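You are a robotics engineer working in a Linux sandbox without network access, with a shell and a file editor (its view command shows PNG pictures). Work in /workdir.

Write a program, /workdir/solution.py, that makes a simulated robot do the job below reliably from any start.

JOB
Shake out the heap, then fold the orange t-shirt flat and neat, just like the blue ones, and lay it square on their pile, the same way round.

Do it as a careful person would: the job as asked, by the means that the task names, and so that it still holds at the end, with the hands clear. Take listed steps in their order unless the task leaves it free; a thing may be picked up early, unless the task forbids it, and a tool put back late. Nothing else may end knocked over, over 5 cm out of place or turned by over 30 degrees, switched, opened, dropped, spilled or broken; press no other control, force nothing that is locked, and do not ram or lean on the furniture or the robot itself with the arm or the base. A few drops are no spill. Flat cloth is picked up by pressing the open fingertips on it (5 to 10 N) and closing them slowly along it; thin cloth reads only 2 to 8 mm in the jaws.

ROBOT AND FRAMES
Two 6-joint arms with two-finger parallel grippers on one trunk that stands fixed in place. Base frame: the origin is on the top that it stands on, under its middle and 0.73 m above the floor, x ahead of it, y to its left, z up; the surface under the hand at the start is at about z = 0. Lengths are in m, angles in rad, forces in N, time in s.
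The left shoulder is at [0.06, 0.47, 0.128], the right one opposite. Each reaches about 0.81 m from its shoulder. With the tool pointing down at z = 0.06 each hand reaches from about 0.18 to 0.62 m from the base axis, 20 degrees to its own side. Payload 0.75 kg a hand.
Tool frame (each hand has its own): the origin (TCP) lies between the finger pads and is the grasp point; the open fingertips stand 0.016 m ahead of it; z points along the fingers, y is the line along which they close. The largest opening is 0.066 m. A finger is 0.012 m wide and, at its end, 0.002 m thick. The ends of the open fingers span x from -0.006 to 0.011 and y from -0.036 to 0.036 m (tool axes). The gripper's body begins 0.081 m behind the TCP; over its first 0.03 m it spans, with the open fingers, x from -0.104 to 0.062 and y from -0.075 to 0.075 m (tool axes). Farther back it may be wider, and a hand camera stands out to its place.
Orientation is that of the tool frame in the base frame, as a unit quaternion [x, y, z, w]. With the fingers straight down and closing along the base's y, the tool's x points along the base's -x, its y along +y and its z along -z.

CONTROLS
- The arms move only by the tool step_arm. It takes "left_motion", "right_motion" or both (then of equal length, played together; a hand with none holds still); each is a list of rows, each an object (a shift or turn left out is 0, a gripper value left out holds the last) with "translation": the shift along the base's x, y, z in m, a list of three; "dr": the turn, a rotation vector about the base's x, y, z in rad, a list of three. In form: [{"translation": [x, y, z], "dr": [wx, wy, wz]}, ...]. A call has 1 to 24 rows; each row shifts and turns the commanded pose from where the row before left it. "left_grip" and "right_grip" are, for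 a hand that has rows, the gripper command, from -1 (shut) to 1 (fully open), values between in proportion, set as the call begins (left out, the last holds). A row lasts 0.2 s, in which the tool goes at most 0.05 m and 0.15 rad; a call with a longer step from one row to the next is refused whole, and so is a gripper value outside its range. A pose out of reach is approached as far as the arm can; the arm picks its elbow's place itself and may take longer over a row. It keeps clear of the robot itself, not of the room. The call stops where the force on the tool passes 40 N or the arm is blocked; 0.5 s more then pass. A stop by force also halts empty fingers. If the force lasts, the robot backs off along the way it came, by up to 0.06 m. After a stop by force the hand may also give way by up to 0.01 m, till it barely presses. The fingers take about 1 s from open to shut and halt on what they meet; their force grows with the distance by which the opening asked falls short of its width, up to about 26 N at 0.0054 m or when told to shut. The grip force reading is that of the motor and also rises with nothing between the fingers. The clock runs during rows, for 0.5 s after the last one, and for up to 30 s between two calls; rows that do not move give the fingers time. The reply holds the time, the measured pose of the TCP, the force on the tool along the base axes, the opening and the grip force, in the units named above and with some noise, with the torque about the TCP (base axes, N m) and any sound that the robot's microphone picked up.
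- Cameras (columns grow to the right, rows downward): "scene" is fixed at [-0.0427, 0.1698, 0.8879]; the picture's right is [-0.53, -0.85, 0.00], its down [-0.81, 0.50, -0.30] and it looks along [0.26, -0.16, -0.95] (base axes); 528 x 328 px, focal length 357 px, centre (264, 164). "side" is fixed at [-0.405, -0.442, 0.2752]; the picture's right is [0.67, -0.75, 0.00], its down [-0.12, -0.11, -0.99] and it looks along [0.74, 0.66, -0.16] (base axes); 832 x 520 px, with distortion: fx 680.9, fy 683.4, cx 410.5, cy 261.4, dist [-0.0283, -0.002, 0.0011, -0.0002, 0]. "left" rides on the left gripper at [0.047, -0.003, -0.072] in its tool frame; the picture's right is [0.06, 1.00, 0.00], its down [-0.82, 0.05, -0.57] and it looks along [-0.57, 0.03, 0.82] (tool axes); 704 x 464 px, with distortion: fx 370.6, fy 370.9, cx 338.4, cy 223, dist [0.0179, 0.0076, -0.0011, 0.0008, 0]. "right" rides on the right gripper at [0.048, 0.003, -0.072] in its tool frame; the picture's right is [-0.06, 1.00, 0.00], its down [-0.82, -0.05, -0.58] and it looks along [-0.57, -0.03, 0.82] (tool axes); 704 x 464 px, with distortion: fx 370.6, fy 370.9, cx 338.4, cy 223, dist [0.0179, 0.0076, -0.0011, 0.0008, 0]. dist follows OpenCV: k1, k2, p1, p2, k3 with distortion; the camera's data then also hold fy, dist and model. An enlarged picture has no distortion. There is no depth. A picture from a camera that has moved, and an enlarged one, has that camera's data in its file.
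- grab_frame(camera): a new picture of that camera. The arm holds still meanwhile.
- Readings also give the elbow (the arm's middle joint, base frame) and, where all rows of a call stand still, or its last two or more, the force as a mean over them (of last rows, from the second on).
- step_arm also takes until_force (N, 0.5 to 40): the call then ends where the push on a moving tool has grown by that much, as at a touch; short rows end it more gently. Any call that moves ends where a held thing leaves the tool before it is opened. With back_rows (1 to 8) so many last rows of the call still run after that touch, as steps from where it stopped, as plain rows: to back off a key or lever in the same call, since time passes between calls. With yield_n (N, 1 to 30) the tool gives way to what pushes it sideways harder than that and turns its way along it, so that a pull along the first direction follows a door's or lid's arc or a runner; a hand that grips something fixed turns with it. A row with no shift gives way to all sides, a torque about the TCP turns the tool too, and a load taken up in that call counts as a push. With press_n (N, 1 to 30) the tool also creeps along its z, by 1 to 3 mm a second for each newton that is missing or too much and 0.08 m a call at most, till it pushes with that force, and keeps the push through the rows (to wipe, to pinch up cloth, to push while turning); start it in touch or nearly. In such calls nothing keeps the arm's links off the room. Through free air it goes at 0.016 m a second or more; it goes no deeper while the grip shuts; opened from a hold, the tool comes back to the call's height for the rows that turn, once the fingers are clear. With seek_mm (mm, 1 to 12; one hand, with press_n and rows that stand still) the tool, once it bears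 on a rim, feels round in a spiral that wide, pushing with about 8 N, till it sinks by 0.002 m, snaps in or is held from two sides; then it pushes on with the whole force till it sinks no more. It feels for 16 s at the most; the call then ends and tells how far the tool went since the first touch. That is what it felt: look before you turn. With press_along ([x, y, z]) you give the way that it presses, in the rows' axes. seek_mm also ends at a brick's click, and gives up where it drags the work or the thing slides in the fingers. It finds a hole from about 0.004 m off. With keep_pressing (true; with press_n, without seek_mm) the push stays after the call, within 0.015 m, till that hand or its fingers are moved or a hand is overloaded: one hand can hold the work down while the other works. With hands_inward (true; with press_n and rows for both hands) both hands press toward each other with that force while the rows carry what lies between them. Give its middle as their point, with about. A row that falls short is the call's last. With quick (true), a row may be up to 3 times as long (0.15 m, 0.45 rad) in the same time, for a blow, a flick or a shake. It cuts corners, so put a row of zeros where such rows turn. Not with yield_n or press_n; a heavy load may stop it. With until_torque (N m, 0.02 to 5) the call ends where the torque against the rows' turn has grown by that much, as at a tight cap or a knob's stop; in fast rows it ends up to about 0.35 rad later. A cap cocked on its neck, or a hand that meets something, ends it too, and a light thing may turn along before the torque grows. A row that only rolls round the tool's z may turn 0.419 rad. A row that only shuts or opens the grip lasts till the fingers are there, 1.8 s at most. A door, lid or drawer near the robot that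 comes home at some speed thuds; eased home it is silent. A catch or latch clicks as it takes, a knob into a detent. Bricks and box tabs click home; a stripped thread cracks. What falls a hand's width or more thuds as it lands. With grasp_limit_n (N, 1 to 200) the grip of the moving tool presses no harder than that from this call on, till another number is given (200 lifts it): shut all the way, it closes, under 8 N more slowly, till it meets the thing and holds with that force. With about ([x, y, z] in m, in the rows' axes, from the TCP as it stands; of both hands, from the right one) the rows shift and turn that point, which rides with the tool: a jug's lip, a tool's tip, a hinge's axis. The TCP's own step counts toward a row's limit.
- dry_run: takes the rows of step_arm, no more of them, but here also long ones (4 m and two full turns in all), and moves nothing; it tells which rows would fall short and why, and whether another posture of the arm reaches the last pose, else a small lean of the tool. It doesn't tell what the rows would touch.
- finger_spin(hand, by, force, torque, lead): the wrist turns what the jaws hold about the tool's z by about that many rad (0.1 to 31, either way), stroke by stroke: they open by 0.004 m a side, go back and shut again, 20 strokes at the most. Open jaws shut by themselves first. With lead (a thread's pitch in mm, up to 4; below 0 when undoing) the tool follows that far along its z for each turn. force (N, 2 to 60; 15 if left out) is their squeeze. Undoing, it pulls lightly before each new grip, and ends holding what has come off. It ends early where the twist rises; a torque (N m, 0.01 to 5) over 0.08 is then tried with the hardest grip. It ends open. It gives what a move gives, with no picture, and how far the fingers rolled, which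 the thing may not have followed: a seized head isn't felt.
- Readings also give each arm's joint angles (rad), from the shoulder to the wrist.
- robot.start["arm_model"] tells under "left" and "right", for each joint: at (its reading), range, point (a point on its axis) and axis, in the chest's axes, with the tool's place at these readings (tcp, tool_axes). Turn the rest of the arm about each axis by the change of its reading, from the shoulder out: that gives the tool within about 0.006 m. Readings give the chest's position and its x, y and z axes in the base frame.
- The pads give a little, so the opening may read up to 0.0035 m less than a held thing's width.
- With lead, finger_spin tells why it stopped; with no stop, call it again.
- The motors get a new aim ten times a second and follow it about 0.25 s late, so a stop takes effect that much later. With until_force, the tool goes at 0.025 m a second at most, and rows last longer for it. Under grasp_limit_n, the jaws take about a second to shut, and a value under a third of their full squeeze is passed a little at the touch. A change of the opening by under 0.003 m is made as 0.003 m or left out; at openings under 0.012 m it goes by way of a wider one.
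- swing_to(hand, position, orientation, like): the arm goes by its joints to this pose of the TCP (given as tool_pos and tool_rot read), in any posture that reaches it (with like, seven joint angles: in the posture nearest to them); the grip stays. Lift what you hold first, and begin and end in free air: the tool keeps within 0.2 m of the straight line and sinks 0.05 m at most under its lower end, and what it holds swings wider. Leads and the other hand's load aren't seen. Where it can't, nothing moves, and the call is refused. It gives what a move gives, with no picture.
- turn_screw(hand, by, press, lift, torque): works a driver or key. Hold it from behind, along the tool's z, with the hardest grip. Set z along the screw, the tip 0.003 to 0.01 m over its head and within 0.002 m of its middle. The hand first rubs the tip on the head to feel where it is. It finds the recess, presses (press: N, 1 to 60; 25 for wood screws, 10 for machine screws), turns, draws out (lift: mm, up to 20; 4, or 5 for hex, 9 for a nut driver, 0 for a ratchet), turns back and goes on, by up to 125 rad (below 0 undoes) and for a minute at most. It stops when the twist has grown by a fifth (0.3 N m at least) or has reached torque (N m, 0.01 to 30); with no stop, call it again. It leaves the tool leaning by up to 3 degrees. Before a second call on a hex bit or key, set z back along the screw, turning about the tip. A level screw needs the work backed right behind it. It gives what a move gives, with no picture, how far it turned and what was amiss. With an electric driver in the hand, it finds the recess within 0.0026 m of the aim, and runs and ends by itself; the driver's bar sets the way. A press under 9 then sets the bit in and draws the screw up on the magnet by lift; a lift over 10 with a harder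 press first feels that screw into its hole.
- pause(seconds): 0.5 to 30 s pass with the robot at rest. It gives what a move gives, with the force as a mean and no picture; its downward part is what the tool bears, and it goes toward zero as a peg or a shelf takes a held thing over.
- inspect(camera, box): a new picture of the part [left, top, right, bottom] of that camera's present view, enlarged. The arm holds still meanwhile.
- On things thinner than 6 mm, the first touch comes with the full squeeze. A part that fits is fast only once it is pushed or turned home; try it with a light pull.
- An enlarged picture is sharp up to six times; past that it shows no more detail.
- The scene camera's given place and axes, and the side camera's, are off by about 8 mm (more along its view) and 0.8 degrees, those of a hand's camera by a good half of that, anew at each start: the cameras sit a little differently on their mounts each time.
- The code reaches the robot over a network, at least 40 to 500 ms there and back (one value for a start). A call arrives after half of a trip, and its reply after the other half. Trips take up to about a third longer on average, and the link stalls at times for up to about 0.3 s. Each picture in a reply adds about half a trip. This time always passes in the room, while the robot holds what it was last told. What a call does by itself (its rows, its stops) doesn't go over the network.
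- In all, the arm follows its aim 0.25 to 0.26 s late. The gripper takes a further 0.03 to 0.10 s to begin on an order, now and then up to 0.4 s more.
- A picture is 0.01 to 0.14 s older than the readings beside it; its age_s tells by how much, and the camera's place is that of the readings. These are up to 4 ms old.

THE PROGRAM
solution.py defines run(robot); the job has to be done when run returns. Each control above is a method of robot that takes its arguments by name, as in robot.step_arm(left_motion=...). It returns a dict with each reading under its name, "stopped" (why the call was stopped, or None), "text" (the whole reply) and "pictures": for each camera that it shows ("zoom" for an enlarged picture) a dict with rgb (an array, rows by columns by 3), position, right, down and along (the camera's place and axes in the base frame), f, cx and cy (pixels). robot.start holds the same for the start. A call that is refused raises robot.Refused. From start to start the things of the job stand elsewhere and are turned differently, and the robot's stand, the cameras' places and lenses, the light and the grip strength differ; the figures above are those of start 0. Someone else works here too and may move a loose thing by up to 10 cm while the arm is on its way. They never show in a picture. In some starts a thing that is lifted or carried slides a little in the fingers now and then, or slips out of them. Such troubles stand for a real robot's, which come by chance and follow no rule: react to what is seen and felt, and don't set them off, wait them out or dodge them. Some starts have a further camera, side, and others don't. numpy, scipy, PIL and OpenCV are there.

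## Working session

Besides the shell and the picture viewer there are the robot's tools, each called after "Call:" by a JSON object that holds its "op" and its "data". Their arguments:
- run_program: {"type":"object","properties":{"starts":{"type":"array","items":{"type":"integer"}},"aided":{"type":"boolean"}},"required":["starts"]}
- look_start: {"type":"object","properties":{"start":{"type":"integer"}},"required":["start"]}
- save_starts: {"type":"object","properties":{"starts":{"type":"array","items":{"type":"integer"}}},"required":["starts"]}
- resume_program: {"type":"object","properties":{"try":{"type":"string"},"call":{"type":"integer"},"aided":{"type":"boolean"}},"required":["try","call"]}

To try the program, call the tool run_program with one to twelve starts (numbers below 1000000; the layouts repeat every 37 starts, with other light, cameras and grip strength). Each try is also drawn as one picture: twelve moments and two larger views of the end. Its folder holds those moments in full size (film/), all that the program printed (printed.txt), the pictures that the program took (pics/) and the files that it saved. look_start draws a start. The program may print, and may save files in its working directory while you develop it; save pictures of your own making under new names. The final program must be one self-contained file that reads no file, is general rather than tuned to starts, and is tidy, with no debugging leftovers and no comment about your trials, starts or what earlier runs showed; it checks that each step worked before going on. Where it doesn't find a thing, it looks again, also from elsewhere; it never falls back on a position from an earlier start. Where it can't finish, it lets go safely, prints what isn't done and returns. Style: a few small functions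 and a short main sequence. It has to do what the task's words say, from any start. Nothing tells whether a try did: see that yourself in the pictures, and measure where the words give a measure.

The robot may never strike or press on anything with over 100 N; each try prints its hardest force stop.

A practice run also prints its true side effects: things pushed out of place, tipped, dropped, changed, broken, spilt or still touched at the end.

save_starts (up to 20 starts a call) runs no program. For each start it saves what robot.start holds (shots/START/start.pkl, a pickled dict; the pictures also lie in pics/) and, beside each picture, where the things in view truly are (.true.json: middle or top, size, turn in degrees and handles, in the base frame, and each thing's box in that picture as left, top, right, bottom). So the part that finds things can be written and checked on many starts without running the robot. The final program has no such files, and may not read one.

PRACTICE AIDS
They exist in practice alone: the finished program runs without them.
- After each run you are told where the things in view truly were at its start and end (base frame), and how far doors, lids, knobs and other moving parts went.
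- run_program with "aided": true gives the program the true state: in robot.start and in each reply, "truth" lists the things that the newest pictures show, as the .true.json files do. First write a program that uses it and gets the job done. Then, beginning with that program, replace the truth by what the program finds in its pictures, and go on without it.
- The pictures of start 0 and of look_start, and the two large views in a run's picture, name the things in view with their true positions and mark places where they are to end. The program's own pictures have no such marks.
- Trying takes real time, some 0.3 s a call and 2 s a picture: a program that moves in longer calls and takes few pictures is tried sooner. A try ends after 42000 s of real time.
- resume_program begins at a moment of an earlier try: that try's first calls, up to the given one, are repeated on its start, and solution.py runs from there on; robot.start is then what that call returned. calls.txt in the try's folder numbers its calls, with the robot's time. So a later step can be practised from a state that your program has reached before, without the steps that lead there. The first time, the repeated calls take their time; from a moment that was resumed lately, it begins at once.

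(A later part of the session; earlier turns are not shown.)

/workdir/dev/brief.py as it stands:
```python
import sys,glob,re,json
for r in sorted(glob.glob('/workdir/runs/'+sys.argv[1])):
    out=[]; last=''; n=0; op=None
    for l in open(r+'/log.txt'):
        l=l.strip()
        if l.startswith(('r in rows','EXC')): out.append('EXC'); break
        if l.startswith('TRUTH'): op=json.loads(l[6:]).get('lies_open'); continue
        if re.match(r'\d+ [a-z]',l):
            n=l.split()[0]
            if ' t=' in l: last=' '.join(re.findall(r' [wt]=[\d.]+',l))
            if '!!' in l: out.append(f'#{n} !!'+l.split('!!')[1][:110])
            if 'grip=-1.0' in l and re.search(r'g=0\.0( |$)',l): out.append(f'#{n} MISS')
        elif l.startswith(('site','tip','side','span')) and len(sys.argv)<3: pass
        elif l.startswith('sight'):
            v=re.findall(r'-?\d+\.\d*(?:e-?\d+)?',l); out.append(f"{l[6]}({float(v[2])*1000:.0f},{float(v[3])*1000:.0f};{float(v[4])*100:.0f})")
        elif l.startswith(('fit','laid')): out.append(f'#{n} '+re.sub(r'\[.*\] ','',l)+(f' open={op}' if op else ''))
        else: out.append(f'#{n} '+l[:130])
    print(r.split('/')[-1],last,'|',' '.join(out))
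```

Call:
{"op": "run_program", "data": {"starts": [3,16,0,2,7,10,5,15,18,20,24,26], "aided": true}}

```text
start 3: the program ran to its end; ended at 275 s after 151 calls; force stops 0; side effects: none; picture: runs/041_start3/film.png
truly, at the start (base frame, m): orange t-shirt middle [0.208, -0.038, 0.036], its own corners (two of the hem, then the upper outer ends) [[0.257, -0.096, 0.002], [0.188, -0.05, 0.002], [0.271, 0.049, 0.001], [0.192, -0.134, 0.001]], the middle of its top edge [0.184, 0.07, 0.001], 17% lying open; folded blue t-shirt middle [0.555, 0.255, 0.043], turned 45.0 degrees; folded blue t-shirt middle [0.555, 0.267, 0.022], turned 43.0 degrees; guest laundry board middle [0.561, 0.256, 0.007], turned 44.0 degrees
truly, at the end (base frame, m): orange t-shirt middle [0.574, 0.238, 0.067], its own corners (two of the hem, then the upper outer ends) [[0.426, 0.25, 0.055], [0.487, 0.339, 0.063], [0.552, 0.203, 0.058], [0.622, 0.244, 0.074]], the middle of its top edge [0.49, 0.303, 0.079], 27% lying open; folded blue t-shirt middle [0.551, 0.252, 0.043], turned 47.0 degrees; folded blue t-shirt middle [0.554, 0.267, 0.022], turned 43.0 degrees; guest laundry board middle [0.561, 0.256, 0.007], turned 44.0 degrees
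truly, parts that move: airer winch crank turns from 0 (shut) to 1440 (open) degrees: 0 at the start, 0 to 0 on the way, 0 at the end

start 16: the program ran to its end; ended at 382 s after 192 calls; force stops 0; side effects: gl tee is still touched; picture: runs/041_start16/film.png
truly, at the start (base frame, m): orange t-shirt middle [0.215, -0.026, 0.036], its own corners (two of the hem, then the upper outer ends) [[0.132, -0.009, 0.004], [0.213, 0.061, 0.001], [0.27, -0.013, 0.009], [0.229, -0.051, 0.001]], the middle of its top edge [0.261, -0.056, 0.015], 15% lying open; folded blue t-shirt middle [0.546, 0.241, 0.043], turned 53.0 degrees; folded blue t-shirt middle [0.537, 0.252, 0.022], turned 50.0 degrees; guest laundry board middle [0.552, 0.243, 0.007], turned 51.0 degrees
truly, at the end (base frame, m): orange t-shirt middle [0.222, 0.008, 0.006], its own corners (two of the hem, then the upper outer ends) [[0.448, -0.168, 0.011], [0.418, 0.148, 0.002], [0.101, 0.248, 0.001], [0.115, -0.187, 0.025]], the middle of its top edge [0.214, 0.015, 0.006], 69% lying open; folded blue t-shirt middle [0.546, 0.241, 0.043], turned 53.0 degrees; folded blue t-shirt middle [0.537, 0.252, 0.022], turned 50.0 degrees; guest laundry board middle [0.552, 0.243, 0.007], turned 51.0 degrees
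truly, parts that move: airer winch crank turns from 0 (shut) to 1440 (open) degrees: 0 at the start, 0 to 0 on the way, 0 at the end

start 0: the program ran to its end; ended at 381 s after 177 calls; force stops 0; side effects: none; picture: runs/041_start0/film.png
truly, at the start (base frame, m): orange t-shirt middle [0.138, -0.108, 0.036], its own corners (two of the hem, then the upper outer ends) [[0.186, -0.167, 0.002], [0.117, -0.121, 0.002], [0.201, -0.022, 0.001], [0.121, -0.205, 0.001]], the middle of its top edge [0.114, -0.001, 0.001], 17% lying open; folded blue t-shirt middle [0.492, 0.158, 0.043], turned 62.0 degrees; folded blue t-shirt middle [0.481, 0.166, 0.022], turned 59.0 degrees; guest laundry board middle [0.498, 0.161, 0.007], turned 60.0 degrees
truly, at the end (base frame, m): orange t-shirt middle [0.15, -0.183, 0.013], its own corners (two of the hem, then the upper outer ends) [[0.304, -0.232, 0.012], [0.254, -0.123, 0.009], [0.176, -0.247, 0.013], [0.123, -0.146, 0.01]], the middle of its top edge [0.259, -0.138, 0.002], 26% lying open; folded blue t-shirt middle [0.492, 0.158, 0.043], turned 62.0 degrees; folded blue t-shirt middle [0.481, 0.166, 0.022], turned 59.0 degrees; guest laundry board middle [0.498, 0.161, 0.007], turned 60.0 degrees
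truly, parts that move: airer winch crank turns from 0 (shut) to 1440 (open) degrees: 0 at the start, 0 to 0 on the way, 0 at the end

start 2: the program ran to its end; ended at 297 s after 149 calls; force stops 0; side effects: none; picture: runs/041_start2/film.png
truly, at the start (base frame, m): orange t-shirt middle [0.23, -0.033, 0.036], its own corners (two of the hem, then the upper outer ends) [[0.182, 0.025, 0.002], [0.25, -0.021, 0.002], [0.167, -0.12, 0.001], [0.247, 0.064, 0.001]], the middle of its top edge [0.254, -0.141, 0.001], 18% lying open; folded blue t-shirt middle [0.554, 0.258, 0.043], turned 28.0 degrees; folded blue t-shirt middle [0.557, 0.271, 0.022], turned 25.0 degrees; guest laundry board middle [0.56, 0.258, 0.007], turned 27.0 degrees
truly, at the end (base frame, m): orange t-shirt middle [0.553, 0.28, 0.068], its own corners (two of the hem, then the upper outer ends) [[0.476, 0.354, 0.055], [0.58, 0.407, 0.067], [0.578, 0.266, 0.068], [0.57, 0.296, 0.058]], the middle of its top edge [0.518, 0.383, 0.056], 27% lying open; folded blue t-shirt middle [0.566, 0.281, 0.043], turned 16.0 degrees; folded blue t-shirt middle [0.557, 0.271, 0.022], turned 25.0 degrees; guest laundry board middle [0.56, 0.258, 0.007], turned 27.0 degrees
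truly, parts that move: airer winch crank turns from 0 (shut) to 1440 (open) degrees: 0 at the start, 0 to 0 on the way, 0 at the end

start 7: the program ran to its end; ended at 403 s after 211 calls; force stops 0; side effects: none; picture: runs/041_start7/film.png
truly, at the start (base frame, m): orange t-shirt middle [0.215, -0.026, 0.036], its own corners (two of the hem, then the upper outer ends) [[0.132, -0.009, 0.004], [0.213, 0.061, 0.001], [0.27, -0.013, 0.009], [0.229, -0.051, 0.001]], the middle of its top edge [0.261, -0.056, 0.015], 15% lying open; folded blue t-shirt middle [0.554, 0.253, 0.043], turned 49.0 degrees; folded blue t-shirt middle [0.549, 0.265, 0.022], turned 46.0 degrees; guest laundry board middle [0.559, 0.255, 0.007], turned 47.0 degrees
truly, at the end (base frame, m): orange t-shirt middle [0.537, 0.252, 0.068], its own corners (two of the hem, then the upper outer ends) [[0.43, 0.231, 0.055], [0.459, 0.348, 0.058], [0.522, 0.242, 0.067], [0.533, 0.271, 0.078]], the middle of its top edge [0.475, 0.321, 0.084], 25% lying open; folded blue t-shirt middle [0.554, 0.254, 0.043], turned 49.0 degrees; folded blue t-shirt middle [0.549, 0.265, 0.022], turned 46.0 degrees; guest laundry board middle [0.559, 0.255, 0.007], turned 47.0 degrees
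truly, parts that move: airer winch crank turns from 0 (shut) to 1440 (open) degrees: 0 at the start, 0 to 0 on the way, 0 at the end

start 10: the program ran to its end; ended at 321 s after 153 calls; force stops 0; side effects: none; picture: runs/041_start10/film.png
truly, at the start (base frame, m): orange t-shirt middle [0.23, -0.033, 0.036], its own corners (two of the hem, then the upper outer ends) [[0.182, 0.025, 0.002], [0.25, -0.021, 0.002], [0.167, -0.12, 0.001], [0.247, 0.064, 0.001]], the middle of its top edge [0.254, -0.141, 0.001], 18% lying open; folded blue t-shirt middle [0.573, 0.246, 0.043], turned 22.0 degrees; folded blue t-shirt middle [0.573, 0.255, 0.022], turned 19.0 degrees; guest laundry board middle [0.578, 0.245, 0.007], turned 21.0 degrees; airer winch crank middle [-0.084, 0.197, 0.426], turned to 0.0 degrees (shut 0.0, open 1440.0)
truly, at the end (base frame, m): orange t-shirt middle [0.582, 0.229, 0.07], its own corners (two of the hem, then the upper outer ends) [[0.494, 0.301, 0.055], [0.568, 0.35, 0.067], [0.567, 0.215, 0.073], [0.621, 0.229, 0.058]], the middle of its top edge [0.521, 0.317, 0.061], 24% lying open; folded blue t-shirt middle [0.575, 0.25, 0.043], turned 19.0 degrees; folded blue t-shirt middle [0.573, 0.255, 0.022], turned 19.0 degrees; guest laundry board middle [0.578, 0.245, 0.007], turned 21.0 degrees
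truly, parts that move: airer winch crank turns from 0 (shut) to 1440 (open) degrees: 0 at the start, 0 to 0 on the way, 0 at the end

start 5: the program ran to its end; ended at 381 s after 194 calls; force stops 0; side effects: gl tee is still touched; picture: runs/041_start5/film.png
truly, at the start (base frame, m): orange t-shirt middle [0.23, -0.033, 0.036], its own corners (two of the hem, then the upper outer ends) [[0.182, 0.025, 0.002], [0.25, -0.021, 0.002], [0.167, -0.12, 0.001], [0.247, 0.064, 0.001]], the middle of its top edge [0.254, -0.141, 0.001], 18% lying open; folded blue t-shirt middle [0.555, 0.254, 0.043], turned 34.0 degrees; folded blue t-shirt middle [0.56, 0.27, 0.022], turned 32.0 degrees; guest laundry board middle [0.561, 0.254, 0.007], turned 33.0 degrees
truly, at the end (base frame, m): orange t-shirt middle [0.188, -0.021, 0.009], its own corners (two of the hem, then the upper outer ends) [[0.028, 0.19, 0.018], [0.291, 0.235, 0.006], [0.46, -0.054, 0.004], [0.012, -0.16, 0.042]], the middle of its top edge [0.234, -0.223, 0.006], 84% lying open; airer winch crank middle [-0.084, 0.197, 0.426], turned to 0.0 degrees (shut 0.0, open 1440.0)
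truly, parts that move: airer winch crank turns from 0 (shut) to 1440 (open) degrees: 0 at the start, 0 to 0 on the way, 0 at the end

start 15: the program ran to its end; ended at 345 s after 199 calls; force stops 0; side effects: none; picture: runs/041_start15/film.png
truly, at the start (base frame, m): orange t-shirt middle [0.23, -0.033, 0.036], its own corners (two of the hem, then the upper outer ends) [[0.182, 0.025, 0.002], [0.25, -0.021, 0.002], [0.167, -0.12, 0.001], [0.247, 0.064, 0.001]], the middle of its top edge [0.254, -0.141, 0.001], 18% lying open; folded blue t-shirt middle [0.564, 0.241, 0.043], turned 56.0 degrees; folded blue t-shirt middle [0.553, 0.25, 0.022], turned 54.0 degrees; guest laundry board middle [0.569, 0.244, 0.007], turned 55.0 degrees
truly, at the end (base frame, m): orange t-shirt middle [0.576, 0.236, 0.067], its own corners (two of the hem, then the upper outer ends) [[0.469, 0.263, 0.055], [0.512, 0.347, 0.064], [0.557, 0.199, 0.059], [0.608, 0.261, 0.076]], the middle of its top edge [0.512, 0.332, 0.075], 26% lying open; folded blue t-shirt middle [0.564, 0.241, 0.043], turned 56.0 degrees; folded blue t-shirt middle [0.553, 0.25, 0.022], turned 54.0 degrees; guest laundry board middle [0.569, 0.244, 0.007], turned 55.0 degrees
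truly, parts that move: airer winch crank turns from 0 (shut) to 1440 (open) degrees: 0 at the start, 0 to 0 on the way, 0 at the end

start 18: the program ran to its end; ended at 1040 s after 550 calls; force stops 4, the hardest at 58 N; side effects: none; picture: runs/041_start18/film.png
truly, at the start (base frame, m): orange t-shirt middle [0.23, -0.033, 0.036], its own corners (two of the hem, then the upper outer ends) [[0.182, 0.025, 0.002], [0.25, -0.021, 0.002], [0.167, -0.12, 0.001], [0.247, 0.064, 0.001]], the middle of its top edge [0.254, -0.141, 0.001], 18% lying open; folded blue t-shirt middle [0.552, 0.254, 0.043], turned 47.0 degrees; folded blue t-shirt middle [0.55, 0.265, 0.022], turned 44.0 degrees; guest laundry board middle [0.558, 0.256, 0.007], turned 46.0 degrees
truly, at the end (base frame, m): orange t-shirt middle [0.551, 0.267, 0.07], its own corners (two of the hem, then the upper outer ends) [[0.482, 0.291, 0.055], [0.561, 0.376, 0.067], [0.527, 0.29, 0.086], [0.566, 0.264, 0.058]], the middle of its top edge [0.5, 0.346, 0.067], 25% lying open; folded blue t-shirt middle [0.551, 0.254, 0.043], turned 47.0 degrees; folded blue t-shirt middle [0.55, 0.265, 0.022], turned 44.0 degrees; guest laundry board middle [0.558, 0.256, 0.007], turned 46.0 degrees
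truly, parts that move: airer winch crank turns from 0 (shut) to 1440 (open) degrees: 0 at the start, 0 to 0 on the way, 0 at the end

start 20: the program ran to its end; ended at 343 s after 180 calls; force stops 0; side effects: none; picture: runs/041_start20/film.png
truly, at the start (base frame, m): orange t-shirt middle [0.23, -0.033, 0.036], its own corners (two of the hem, then the upper outer ends) [[0.182, 0.025, 0.002], [0.25, -0.021, 0.002], [0.167, -0.12, 0.001], [0.247, 0.064, 0.001]], the middle of its top edge [0.254, -0.141, 0.001], 18% lying open; folded blue t-shirt middle [0.57, 0.239, 0.043], turned 35.0 degrees; folded blue t-shirt middle [0.575, 0.255, 0.022], turned 32.0 degrees; guest laundry board middle [0.576, 0.239, 0.007], turned 33.0 degrees
truly, at the end (base frame, m): orange t-shirt middle [0.605, 0.241, 0.075], its own corners (two of the hem, then the upper outer ends) [[0.463, 0.251, 0.055], [0.584, 0.25, 0.101], [0.564, 0.273, 0.066], [0.585, 0.262, 0.076]], the middle of its top edge [0.582, 0.234, 0.11], 19% lying open; folded blue t-shirt middle [0.57, 0.239, 0.043], turned 35.0 degrees; folded blue t-shirt middle [0.575, 0.255, 0.022], turned 32.0 degrees; guest laundry board middle [0.576, 0.239, 0.007], turned 33.0 degrees
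truly, parts that move: airer winch crank turns from 0 (shut) to 1440 (open) degrees: 0 at the start, 0 to 0 on the way, 0 at the end

start 24: the program ran to its end; ended at 382 s after 194 calls; force stops 4, the hardest at 52 N; side effects: gl tee is still touched; picture: runs/041_start24/film.png
truly, at the start (base frame, m): orange t-shirt middle [0.153, -0.115, 0.036], its own corners (two of the hem, then the upper outer ends) [[0.236, -0.133, 0.004], [0.155, -0.203, 0.001], [0.098, -0.129, 0.009], [0.139, -0.091, 0.001]], the middle of its top edge [0.106, -0.086, 0.015], 15% lying open; folded blue t-shirt middle [0.488, 0.189, 0.043], turned 40.0 degrees; folded blue t-shirt middle [0.491, 0.204, 0.022], turned 37.0 degrees; guest laundry board middle [0.493, 0.19, 0.007], turned 38.0 degrees
truly, at the end (base frame, m): orange t-shirt middle [0.182, -0.004, 0.006], its own corners (two of the hem, then the upper outer ends) [[0.022, 0.186, 0.027], [0.224, 0.266, 0.008], [0.47, -0.028, 0.005], [0.0, -0.153, 0.019]], the middle of its top edge [0.251, -0.204, 0.002], 86% lying open; folded blue t-shirt middle [0.488, 0.189, 0.043], turned 40.0 degrees; guest laundry board middle [0.493, 0.19, 0.007], turned 38.0 degrees; folded blue t-shirt middle [0.491, 0.204, 0.022], turned 37.0 degrees
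truly, parts that move: airer winch crank turns from 0 (shut) to 1440 (open) degrees: 0 at the start, 0 to 0 on the way, 0 at the end

start 26: the program ran to its end; ended at 383 s after 183 calls; force stops 0; side effects: gl tee is still touched; picture: runs/041_start26/film.png
truly, at the start (base frame, m): orange t-shirt middle [0.23, -0.033, 0.036], its own corners (two of the hem, then the upper outer ends) [[0.182, 0.025, 0.002], [0.25, -0.021, 0.002], [0.167, -0.12, 0.001], [0.247, 0.064, 0.001]], the middle of its top edge [0.254, -0.141, 0.001], 18% lying open; folded blue t-shirt middle [0.554, 0.233, 0.043], turned 60.0 degrees; folded blue t-shirt middle [0.543, 0.241, 0.022], turned 57.0 degrees; guest laundry board middle [0.559, 0.236, 0.007], turned 58.0 degrees
truly, at the end (base frame, m): orange t-shirt middle [0.193, -0.008, 0.006], its own corners (two of the hem, then the upper outer ends) [[0.13, 0.275, 0.001], [0.282, 0.116, 0.013], [0.157, -0.213, 0.005], [0.416, 0.053, 0.004]], the middle of its top edge [0.267, -0.193, 0.002], 63% lying open; folded blue t-shirt middle [0.554, 0.233, 0.043], turned 60.0 degrees; folded blue t-shirt middle [0.543, 0.241, 0.022], turned 57.0 degrees; guest laundry board middle [0.559, 0.236, 0.007], turned 58.0 degrees
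truly, parts that move: airer winch crank turns from 0 (shut) to 1440 (open) degrees: 0 at the start, 0 to 0 on the way, 0 at the end
```

```bash
cd /workdir; sed -i 's#\*_scene\.\*#*#' dev/keep; dev/keep 041; python3 dev/brief.py '041*' | sed -E 's/ [lr]\([-0-9,;]+\)//g; s/np.float64//g; s/#[0-9]+ off [^#]*//g' | cut -c1-2000
```

```text
352M	keep
041_start0  w=4216  t=380.8 | #29 fit 0.48 area 0.133 flaw 1.37 open=0.73 #39 laid 0.14 s 0.17 flaw 0.4 astray 0.053 print True open=0.85 #42 fit 0.12 area 0.156 flaw 0.35 open=0.85 #52 laid 0.57 s 0.17 flaw 1.64 astray 0.047 print False open=0.84 #56 laid 0.47 s 0.09 flaw 1.35 astray 0.038 print False open=0.84 #60 laid 0.67 s 0.09 flaw 1.92 astray 0.039 print False open=0.83 #63 fit 0.77 area 0.153 flaw 2.19 open=0.83 #73 laid 0.65 s 0.17 flaw 1.85 astray 0.033 print True open=0.83 #76 fit 0.7 area 0.154 flaw 2.0 open=0.84 #86 laid 1.26 s 0.17 flaw 3.61 astray 0.065 print False open=0.76 #89 fit 1.81 area 0.14 flaw 5.18 open=0.76 #110 fit 0.07 area 0.119 flaw 0.21 open=0.65 #120 laid 0.22 s 0.17 flaw 0.63 astray 0.028 print False open=0.88 #122 crease -1 0.102 None {'left': 0.0, 'right': 0.0} #124 fit 0.24 area 0.143 flaw 0.69 open=0.78 #132 crease 1 0.093 [-0.047  0.103] {'left': (0.001), 'right': (0.014)} #134 crease 1 0.093 [-0.02   0.091] {'left': (-0.006), 'right': (0.0)} #136 crease 1 0.093 [-0.012  0.091] {'left': (-0.005), 'right': (-0.001)} #144 strip [ 0.205 -0.109] 0.164 [0.204 0.492] fill 0.89 #153 way [-0.006 -0.381] #160 collar [0.5 0.5 0.6 2.1] #167 pile [0.485 0.158] 60.6 #174 packet [ 0.185 -0.168] 1.723 [0.215 0.258] fill 0.86 EXC
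041_start10  w=3682  t=319.9 | #49 fit 0.39 area 0.119 flaw 1.11 open=0.67 #59 laid 0.76 s 0.17 flaw 2.17 astray 0.043 print True open=0.82 #62 fit 1.34 area 0.15 flaw 3.84 open=0.84 #72 laid 0.84 s 0.17 flaw 2.39 astray 0.039 print False open=0.87 #76 laid 0.7 s 0.26 flaw 2.0 astray 0.042 print False open=0.87 #80 laid 0.32 s 0.09 flaw 0.92 astray 0.027 print False open=0.9 #82 crease -1 0.102 [-0.002  0.103] {'right': (0.001), 'left': (0.001)} #87 turn left [ 0.018  0.001 -0.048] #87 fit 0.22 area 0.139 flaw 0.63 open=0.78 #95 crease 1 0.098 [-0.001  0.104] {'right': (0.006), 'left': (0.006)} #97 crease 1 0.098 [0.01  0.099] {'right': (0.002), 'left': (-0.0)} #104 strip [0.185 0.127] -0.043 [0.213 0.497] fill 0.91 #113 way [-0.002 -0.384] #120 collar [0.5 0.5 0.5 1.9] #127 pile [0.574 0.248] 22.2 #134 packet [ 0.218 -0.04 ] -1.29 [0.221 0.239] fill 0.91 #146 !! right hand out of reach, approached as far as the arm can: row 1 (row 1: joint 2 at its end (1 is at the shou #152 DONE
041_start15  w=3676  t=345.1 | #5 turn right [-0.008 -0.022 -0.006] #9 turn right [-0.011 -0.019 -0.018] #13 turn right [-0.011 -0.018 -0.015] #23 turn right [-0.006 -0.01  -0.025] #44 turn right [-0.016 -0.013 -0.009] #48 turn right [-0.014 -0.013 -0.009] #52 turn right [-0.015 -0.013 -0.009] #73 turn right [-0.01  -0.022  0.005] #73 fit 0.72 area 0.116 flaw 2.05 open=0.65 #83 laid 0.89 s 0.17 flaw 2.55 astray 0.091 print False open=0.81 #89 turn right [-0.003 -0.023  0.006] #89 fit 1.5 area 0.147 flaw 4.3 open=0.81 #99 laid 0.53 s 0.17 flaw 1.52 astray 0.026 print True open=0.91 #105 turn right [-0.004 -0.021 -0.001] #105 fit 0.19 area 0.166 flaw 0.54 open=0.91 #115 laid 0.41 s 0.17 flaw 1.16 astray 0.007 print False open=0.93 #117 crease -1 0.102 [-0.013  0.111] {'left': (0.007), 'right': (0.011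)} #119 crease -1 0.102 [-0.005  0.104] {'left': (0.001), 'right': (0.003)} #124 turn right [-0.005 -0.017 -0.003] #124 fit 0.18 area 0.14 flaw 0.51 open=0.78 #132 crease 1 0.101 [-0.012  0.111] {'left': (0.009), 'right': (0.012)} #134 crease 1 0.101 [-0.006  0.1  ] {'left': (-0.001), 'right': (0.0)} #144 turn right [ 0.016 -0.02  -0.005] #144 strip [ 0.223 -0.121] 0.07 [0.213 0.479] fill 0.9 #153 way [-0.031 -0.385] #160 collar [0.4 0.5 0.5 1.9] #167 pile [0.567 0.243] 54.4 #171 turn right [-0.009 -0.016 -0.017] #180 turn right [-0.007 -0.02  -0.004] #180 packet [ 0.222 -0.079] 1.695 [0.214 0.243] fill 0.89 #192 !! right hand out of reach, approached as far as the arm can: row 1 (row 1: joint 2 at its end (1 is at the shou #198 DONE
041_start16  w=4416  t=381.5 | #29 fit 0.38 area 0.11 flaw 1.1 open=0.62 #39 laid 0.99 s 0.17 flaw 2.83 astray 0.045 print False open=0.83 #43 laid 0.93 s 0.09 flaw 2.67 astray 0.053 print False open=0.81 #47 laid 0.87 s 0.09 flaw 2.5 astray 0.043 print False open=0.83 #50 fit 1.08 area 0.152 flaw 3.08 open=0.84 #60 laid 0.74 s 0.17 flaw 2.41 astray 0.064 print True open=0.8 #63 fit 1.27 area 0.144 flaw 3.64 open=0.79 #73 laid 0.83 s 0.17 flaw 2.53 astray 0.043 print False open=0.79 #77 laid 0.91 s 0.09 flaw 2.61 astray 0.042 print False open=0.8 #81 laid 0.97 s 0.09 flaw 2.78 astray 0.039 print False open=0.8 #84 fit 1.43 area 0.147 flaw 4.08 open=0.81 #94 laid 0.58 s 0.17 flaw 1.64 astray 0.088 print True open=0.77 #97 fit 1.69 area 0.129 flaw 4.83 open=0.72 #107 laid 0.6 s 0.17 flaw 1.72 astray 0.044 print False open=0.88 #111 laid 0.76 s 0.09 flaw 2.16 astray 0.023 print False open=0.87 #115 laid 0.52 s 0.26 flaw 1.48 astray 0.04 print False open=0.87 #118 fit 0.53 area 0.16 flaw 1.51 open=0.88 #128 laid 1.35 s 0.17 flaw 4.21 astray 0.029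 print True open=0.79 #131 fit 1.7 area 0.145 flaw 4.86 open=0.8 #141 laid 1.51 s 0.17 flaw 4.31 astray 0.096 print False open=0.76 #144 fit 2.05 area 0.137 flaw 5.86 open=0.76 #165 fit 0.42 area 0.127 flaw 1.21 open=0.71 #171 MISS #177 MISS #183 MISS #186 fit 0.59 area 0.125 flaw 1.68 open=0.71 EXC
041_start18  w=7666  t=1038.9 | #5 turn right [-0.045 -0.024 -0.013] #9 turn right [-0.042 -0.028 -0.013] #13 turn right [-0.045 -0.024 -0.014] #23 turn right [-0.046 -0.014 -0.029] #44 turn right [-0.029 -0.025 -0.021] #48 turn right [-0.026 -0.035 -0.001] #52 turn right [-0.026 -0.037  0.003] #73 turn right [-0.036 -0.03   0.007] #73 fit 0.15 area 0.122 flaw 0.42 open=0.66 #83 laid 0.1 s 0.17 flaw 0.3 astray 0.028 print True open=0.88 #89 turn right [-0.03  -0.043  0.02 ] #89 fit 0.38 area 0.171 flaw 1.08 open=0.92 #99 laid 0.14 s 0.17 flaw 0.39 astray 0.044 print False open=0.9 #101 crease -1 0.102 [-0.049  0.111] {'right': (-0.0), 'left': (0.013)} #103 crease -1 0.102 [-0.028  0.1  ] {'right': (-0.007), 'left': (0.0)} #105 crease -1 0.102 [-0.015  0.099] {'right': (-0.006), 'left': (-0.002)} #111 turn right [-0.029 -0.041  0.023] #111 fit 0.52 area 0.139 flaw 1.5 open=0.75 #119 crease 1 0.103 [-0.041  0.105] {'right': (-0.004), 'left': (0.006)} #121 crease 1 0.103 [-0.019  0.1  ] {'right': (-0.006), 'left': (-0.001)} #123 crease 1 0.103 [-0.013  0.099] {'right': (-0.006), 'left': (-0.003)} #134 turn right [-0.035 -0.036  0.019] #134 strip [0.197 0.135] 0.048 [0.214 0.509] fill 0.91 #143 way [-0.02  -0.389] #150 collar [0.5 0.6 0.7 2.1] #157 pile [0.556 0.257] 45.4 #167 turn right [-0.043 -0.044  0.026] #167 packet [ 0.22  -0.041] -1.197 [0.227 0.258] fill 0.9 #174 !! left hand out of reach, approached as far as the arm can: row 11 (row 11: joint 6 at its end (1 is at the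 sho #174 SETBACK an arm fell short of its aim #189 turn right [-0.05  -0.033  0.011] #211 turn right [-0.032 -0.035  0.017] #211 fit 1.3 area 0.086 flaw 3.71 open=0.47 #215 turn right [-0.03  -0.039  0.024] #219 turn right [-0.027 -0.04   0.028] #240 turn right [-0.016 -0.042  0.023] #240 fit 0.3 area 0.108 flaw 0.87 open=0.6 #250 laid 0.83 s 0.17 flaw 2.38 astray 0.135 print True open=0.77 #256 turn right [-0.028 -0.045  0.02 ] #256 fit 1.5 area 0.141 flaw 4.29 open=0.77 #266 laid 1.41 s 0.17 f
041_start2  w=3569  t=295.9 | #49 fit 0.44 area 0.117 flaw 1.25 open=0.67 #59 laid 0.43 s 0.17 flaw 1.22 astray 0.099 print True open=0.77 #62 fit 1.26 area 0.136 flaw 3.59 open=0.77 #72 laid 0.36 s 0.17 flaw 1.03 astray 0.024 print False open=0.91 #74 crease -1 0.102 [0.004 0.097] {'right': (-0.004), 'left': (-0.005)} #76 crease -1 0.102 [0.002 0.098] {'right': (-0.004), 'left': (-0.004)} #78 crease -1 0.102 [-0.001  0.101] {'right': (-0.002), 'left': (-0.001)} #80 fit 0.16 area 0.133 flaw 0.84 open=0.75 #88 crease 1 0.106 [0.01  0.126] {'right': (0.02), 'left': (0.018)} #90 crease 1 0.106 [0.025 0.102] {'right': (0.0), 'left': (-0.007)} #92 crease 1 0.106 [0.02  0.102] {'right': (-0.001), 'left': (-0.006)} #100 strip [0.172 0.121] 0.059 [0.223 0.489] fill 0.91 #109 way [-0.01  -0.378] #116 collar [0.4 0.5 0.5 1.9] #123 pile [0.55 0.26] 27.6 #130 packet [ 0.218 -0.049] -1.384 [0.229 0.241] fill 0.88 #142 !! right hand out of reach, approached as far as the arm can: row 1 (row 1: joint 2 at its end (1 is at the shou #148 DONE
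041_start20  w=3663  t=342.9 | #29 fit 1.38 area 0.073 flaw 3.95 open=0.42 #39 SETBACK the shirt hangs bunched up #62 !! left hand out of reach, approached as far as the arm can: row 4 (row 4: the arm would meet the robot's body;  #69 fit 1.25 area 0.092 flaw 3.79 open=0.53 #79 laid 0.18 s 0.17 flaw 0.51 astray 0.02 print False open=0.9 #81 crease -1 0.102 [0.043 0.098] {'left': (0.004), 'right': (-0.008)} #83 crease -1 0.102 [0.034 0.099] {'left': (0.003), 'right': (-0.006)} #85 crease -1 0.102 [0.024 0.099] {'left': (0.001), 'right': (-0.005)} #88 fit 0.09 area 0.136 flaw 0.33 open=0.77 #96 crease 1 0.102 [-0.039  0.125] {'left': (0.015), 'right': (0.02)} #98 crease 1 0.102 [-0.009  0.099] {'left': (-0.005), 'right': (-0.002)} #100 crease 1 0.102 [0.    0.099] {'left': (-0.003), 'right': (-0.003)} #107 strip [ 0.191 -0.109] -0.194 [0.216 0.484] fill 0.93 #116 way [-0.003 -0.375] #123 collar [0.4 0.6 0.6 1.9] #130 pile [0.575 0.239] 33.9 #137 packet [ 0.246 -0.047] 1.541 [0.219 0.244] fill 0.9 #148 !! right hand out of reach, approached as far as the arm can: row 9 (row 9: joint 2 at its end (1 is at the shou #148 SETBACK an arm fell short of its aim #149 !! right hand out of reach, approached as far as the arm can: row 3 (row 3: the arm is stretched; short by 0.032 #154 turn left [ 0.033 -0.052  0.025] #158 turn left [ 0.034 -0.055  0.029] #159 !! right hand out of reach, approached as far as the arm can: row 8 (row 8: the arm is stretched; short by 0.048 #159 SETBACK an arm fell short of its aim #164 turn left [ 0.034 -0.055  0.03 ] #168 turn left [ 0.034 -0.055  0.03 ] #169 !! right hand out of reach, approached as far as the arm can: row 8 (row 8: the arm is stretched; short by 0.061 #169 SETBACK an arm fell short of its aim #174 turn left [ 0.032 -0.054  0.036] #178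 turn left [ 0.032 -0.054  0.034] #179 !! right hand out of reach, approached as far as the arm can: row 8 (row 8: the arm is stretched; short by 0.061 #179 SETBACK an arm fell short of its aim
041_start24  w=4121  t=380.7 | #29 fit 0.4 area 0.114 flaw 1.7 open=0.66 #39 laid 0.11 s 0.17 flaw 0.32 astray 0.012 print True open=0.91 #45 turn right [-0.011 -0.04  -0.044] #45 fit 0.11 area 0.163 flaw 0.33 open=0.92 #55 laid 0.16 s 0.17 flaw 0.45 astray 0.007 print False open=0.93 #57 crease -1 0.102 [0.002 0.107] {'left': (0.006), 'right': (0.005)} #59 crease -1 0.102 [0.01  0.105] {'left': (0.005), 'right': (0.002)} #61 crease -1 0.102 [-0.003  0.103] {'left': (0.0), 'right': (0.001)} #63 fit 0.14 area 0.138 flaw 0.4 open=0.79 #71 crease 1 0.101 [-0.044  0.114] {'left': (0.005), 'right': (0.018)} #73 crease 1 0.101 [-0.     0.096] {'left': (-0.005), 'right': (-0.005)} #75 crease 1 0.101 [0.006 0.097] {'left': (-0.003), 'right': (-0.005)} #86 turn right [-0.015 -0.042 -0.038] #86 strip [ 0.205 -0.129] 0.113 [0.209 0.494] fill 0.93 #95 way [ 0.026 -0.39 ] #102 collar [0.5 0.6 0.7 2.1] #109 pile [0.484 0.191] 37.5 #119 turn right [-0.018 -0.044 -0.037] #119 packet [ 0.201 -0.153] 1.7 [0.21  0.244] fill 0.91 #123 !! stopped in row 5 (right hand): the force on the tool passed its limit at 46 N (the readings are from after th #124 !! stopped in row 5 (right hand): the force on the tool passed its limit at 44 N (the readings are from after th #125 !! stopped in row 5 (right hand): the force on the tool passed its limit at 52 N (the readings are from after th #126 !! stopped in row 5 (right hand): the force on the tool passed its limit at 43 N (the readings are from after th #127 MISS #127 SETBACK the folded shirt could not be picked up #158 fit 0.96 area 0.093 flaw 2.73 open=0.53 #178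 fit 0.17 area 0.109 flaw 0.49 open=0.63 #188 laid 0.35 s 0.17 flaw 1.0 astray 0.063 print False open=0.85 #191 fit 0.27 area 0.151 flaw 0.78 open=0.86 EXC
041_start26  w=4346  t=382.8 | #29 fit 0.69 area 0.129 flaw 1.97 open=0.73 #39 laid 0.14 s 0.17 flaw 0.41 astray 0.353 print True open=0.86 #42 fit 0.19 area 0.161 flaw 0.53 open=0.89 #52 laid 0.45 s 0.17 flaw 1.29 astray 0.017 print False open=0.91 #56 laid 0.46 s 0.26 flaw 1.32 astray 0.027 print False open=0.92 #60 laid 0.43 s 0.09 flaw 1.24 astray 0.029 print False open=0.91 #63 fit 0.5 area 0.17 flaw 1.44 open=0.93 #73 laid 0.08 s 0.17 flaw 0.23 astray 0.054 print True open=0.85 #76 fit 0.12 area 0.156 flaw 0.35 open=0.86 #86 laid 0.81 s 0.17 flaw 2.32 astray 0.017 print False open=0.85 #90 laid 0.9 s 0.09 flaw 2.58 astray 0.044 print False open=0.85 #94 laid 1.42 s 0.26 flaw 4.1 astray 0.021 print False open=0.84 #97 fit 1.39 area 0.156 flaw 4.18 open=0.86 #107 laid 0.54 s 0.17 flaw 1.93 astray 0.142 print True open=0.71 #110 fit 1.51 area 0.127 flaw 4.33 open=0.7 #120 laid 1.25 s 0.17 flaw 3.58 astray 0.105 print False open=0.71 #123 fit 1.51 area 0.13 flaw 4.3 open=0.71 #143 fit 0.34 area 0.121 flaw 0.97 open=0.67 #153 laid 1.41 s 0.17 flaw 4.02 astray 0.359 print False open=0.7 #156 fit 1.84 area 0.129 flaw 5.27 open=0.72 #177 fit 0.2 area 0.115 flaw 0.57 open=0.64 EXC
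041_start3  w=3304  t=274.8 | #35 fit 0.69 area 0.104 flaw 1.98 open=0.59 #56 fit 0.18 area 0.121 flaw 0.52 open=0.68 #66 laid 0.08 s 0.17 flaw 0.24 astray 0.038 print True open=0.88 #69 fit 0.08 area 0.158 flaw 0.22 open=0.88 #79 laid 0.09 s 0.17 flaw 0.25 astray 0.024 print False open=0.94 #81 crease -1 0.102 [0.002 0.113] {'left': (0.011), 'right': (0.011)} #83 crease -1 0.102 [-0.008  0.104] {'left': (0.0), 'right': (0.003)} #85 fit 0.06 area 0.138 flaw 0.24 open=0.77 #93 crease 1 0.1 [0.009 0.114] {'left': (0.016), 'right': (0.014)} #95 crease 1 0.1 [-0.004  0.101] {'left': (0.001), 'right': (0.002)} #102 strip [ 0.221 -0.119] 0.01 [0.209 0.483] fill 0.9 #111 way [-0.006 -0.383] #118 collar [0.1 0.3 0.4 1.6] #125 pile [0.558 0.253] 46.4 #132 packet [ 0.247 -0.047] 1.571 [0.22 0.24] fill 0.91 #144 !! right hand out of reach, approached as far as the arm can: row 1 (row 1: joint 2 at its end (1 is at the shou #150 DONE
041_start5  w=3543  t=380.6 | #5 turn right [ 0.031  0.017 -0.008] #9 turn right [ 0.033  0.018 -0.011] #13 turn right [ 0.033  0.018 -0.01 ] #23 turn right [ 0.04   0.025 -0.012] #44 turn right [ 0.04   0.024 -0.011] #48 turn right [ 0.043  0.02  -0.007] #52 turn right [ 0.044  0.021 -0.007] #52 SETBACK the shirt hangs bunched up #57 turn right [ 0.044  0.021 -0.007] #61 turn right [ 0.042  0.019 -0.004] #65 turn right [ 0.043  0.019 -0.005] #65 SETBACK the shirt hangs bunched up #70 turn right [ 0.043  0.019 -0.005] #74 turn right [ 0.042  0.019 -0.004] #78 turn right [ 0.042  0.018 -0.005] #100 turn right [ 0.041  0.021 -0.01 ] #100 fit 0.84 area 0.127 flaw 3.15 open=0.7 #104 turn right [ 0.041  0.022 -0.012] #108 turn right [ 0.042  0.022 -0.012] #130 turn right [ 0.037  0.023 -0.011] #130 fit 0.34 area 0.14 flaw 0.97 open=0.77 #140 laid 0.72 s 0.17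 flaw 2.05 astray 0.112 print False open=0.75 #146 turn right [ 0.037  0.018 -0.007] #146 fit 1.92 area 0.127 flaw 5.49 open=0.69 #150 turn right [ 0.037  0.018 -0.007] #154 turn right [ 0.04   0.019 -0.006] #176 turn right [ 0.041  0.02  -0.005] #176 fit 0.33 area 0.122 flaw 0.95 open=0.68 #186 laid 0.7 s 0.17 flaw 1.99 astray 0.05 print False open=0.83 #190 laid 0.65 s 0.09 flaw 1.87 astray 0.047 print False open=0.83 #194 laid 0.66 s 0.09 flaw 1.88 astray 0.048 print False open=0.84 EXC
041_start7  w=4565  t=402.6 | #29 fit 0.16 area 0.116 flaw 0.46 open=0.66 #39 laid 0.54 s 0.17 flaw 1.54 astray 0.076 print False open=0.8 #42 fit 1.8 area 0.116 flaw 5.14 open=0.65 #62 fit 0.42 area 0.138 flaw 1.21 open=0.78 #72 laid 0.57 s 0.17 flaw 1.63 astray 0.077 print False open=0.85 #75 fit 0.21 area 0.152 flaw 0.61 open=0.85 #85 laid 0.65 s 0.17 flaw 1.85 astray 0.039 print True open=0.88 #88 fit 0.5 area 0.162 flaw 1.41 open=0.9 #98 laid 0.13 s 0.17 flaw 0.38 astray 0.068 print False open=0.85 #101 fit 0.11 area 0.153 flaw 0.53 open=0.86 #111 laid 1.8 s 0.17 flaw 5.14 astray 0.04 print True open=0.81 #114 fit 0.96 area 0.147 flaw 2.73 open=0.82 #124 laid 0.58 s 0.17 flaw 1.87 astray 0.038 print True open=0.84 #127 fit 0.59 area 0.151 flaw 1.84 open=0.84 #137 laid 0.41 s 0.17 flaw 1.16 astray 0.034 print False open=0.88 #139 crease -1 0.102 [-0.006  0.106] {'left': (0.003), 'right': (0.004)} #141 crease -1 0.102 [-0.002  0.103] {'left': (0.001), 'right': (0.001)} #143 fit 0.32 area 0.137 flaw 0.9 open=0.77 #151 crease 1 0.102 [0.007 0.118] {'left': (0.017), 'right': (0.015)} #153 crease 1 0.102 [-0.019  0.1  ] {'left': (-0.005), 'right': (0.0)} #155 crease 1 0.102 [-0.013  0.1  ] {'left': (-0.004), 'right': (-0.0)} #162 strip [ 0.194 -0.127] 0.117 [0.205 0.481] fill 0.88 #171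 way [ 0.026 -0.379] #178 collar [0.  0.  0.  1.1] #185 pile [0.544 0.254] 46.5 #192 packet [ 0.222 -0.076] 1.694 [0.207 0.251] fill 0.87 #204 !! right hand out of reach, approached as far as the arm can: row 1 (row 1: joint 2 at its end (1 is at the shou #210 DONE
```

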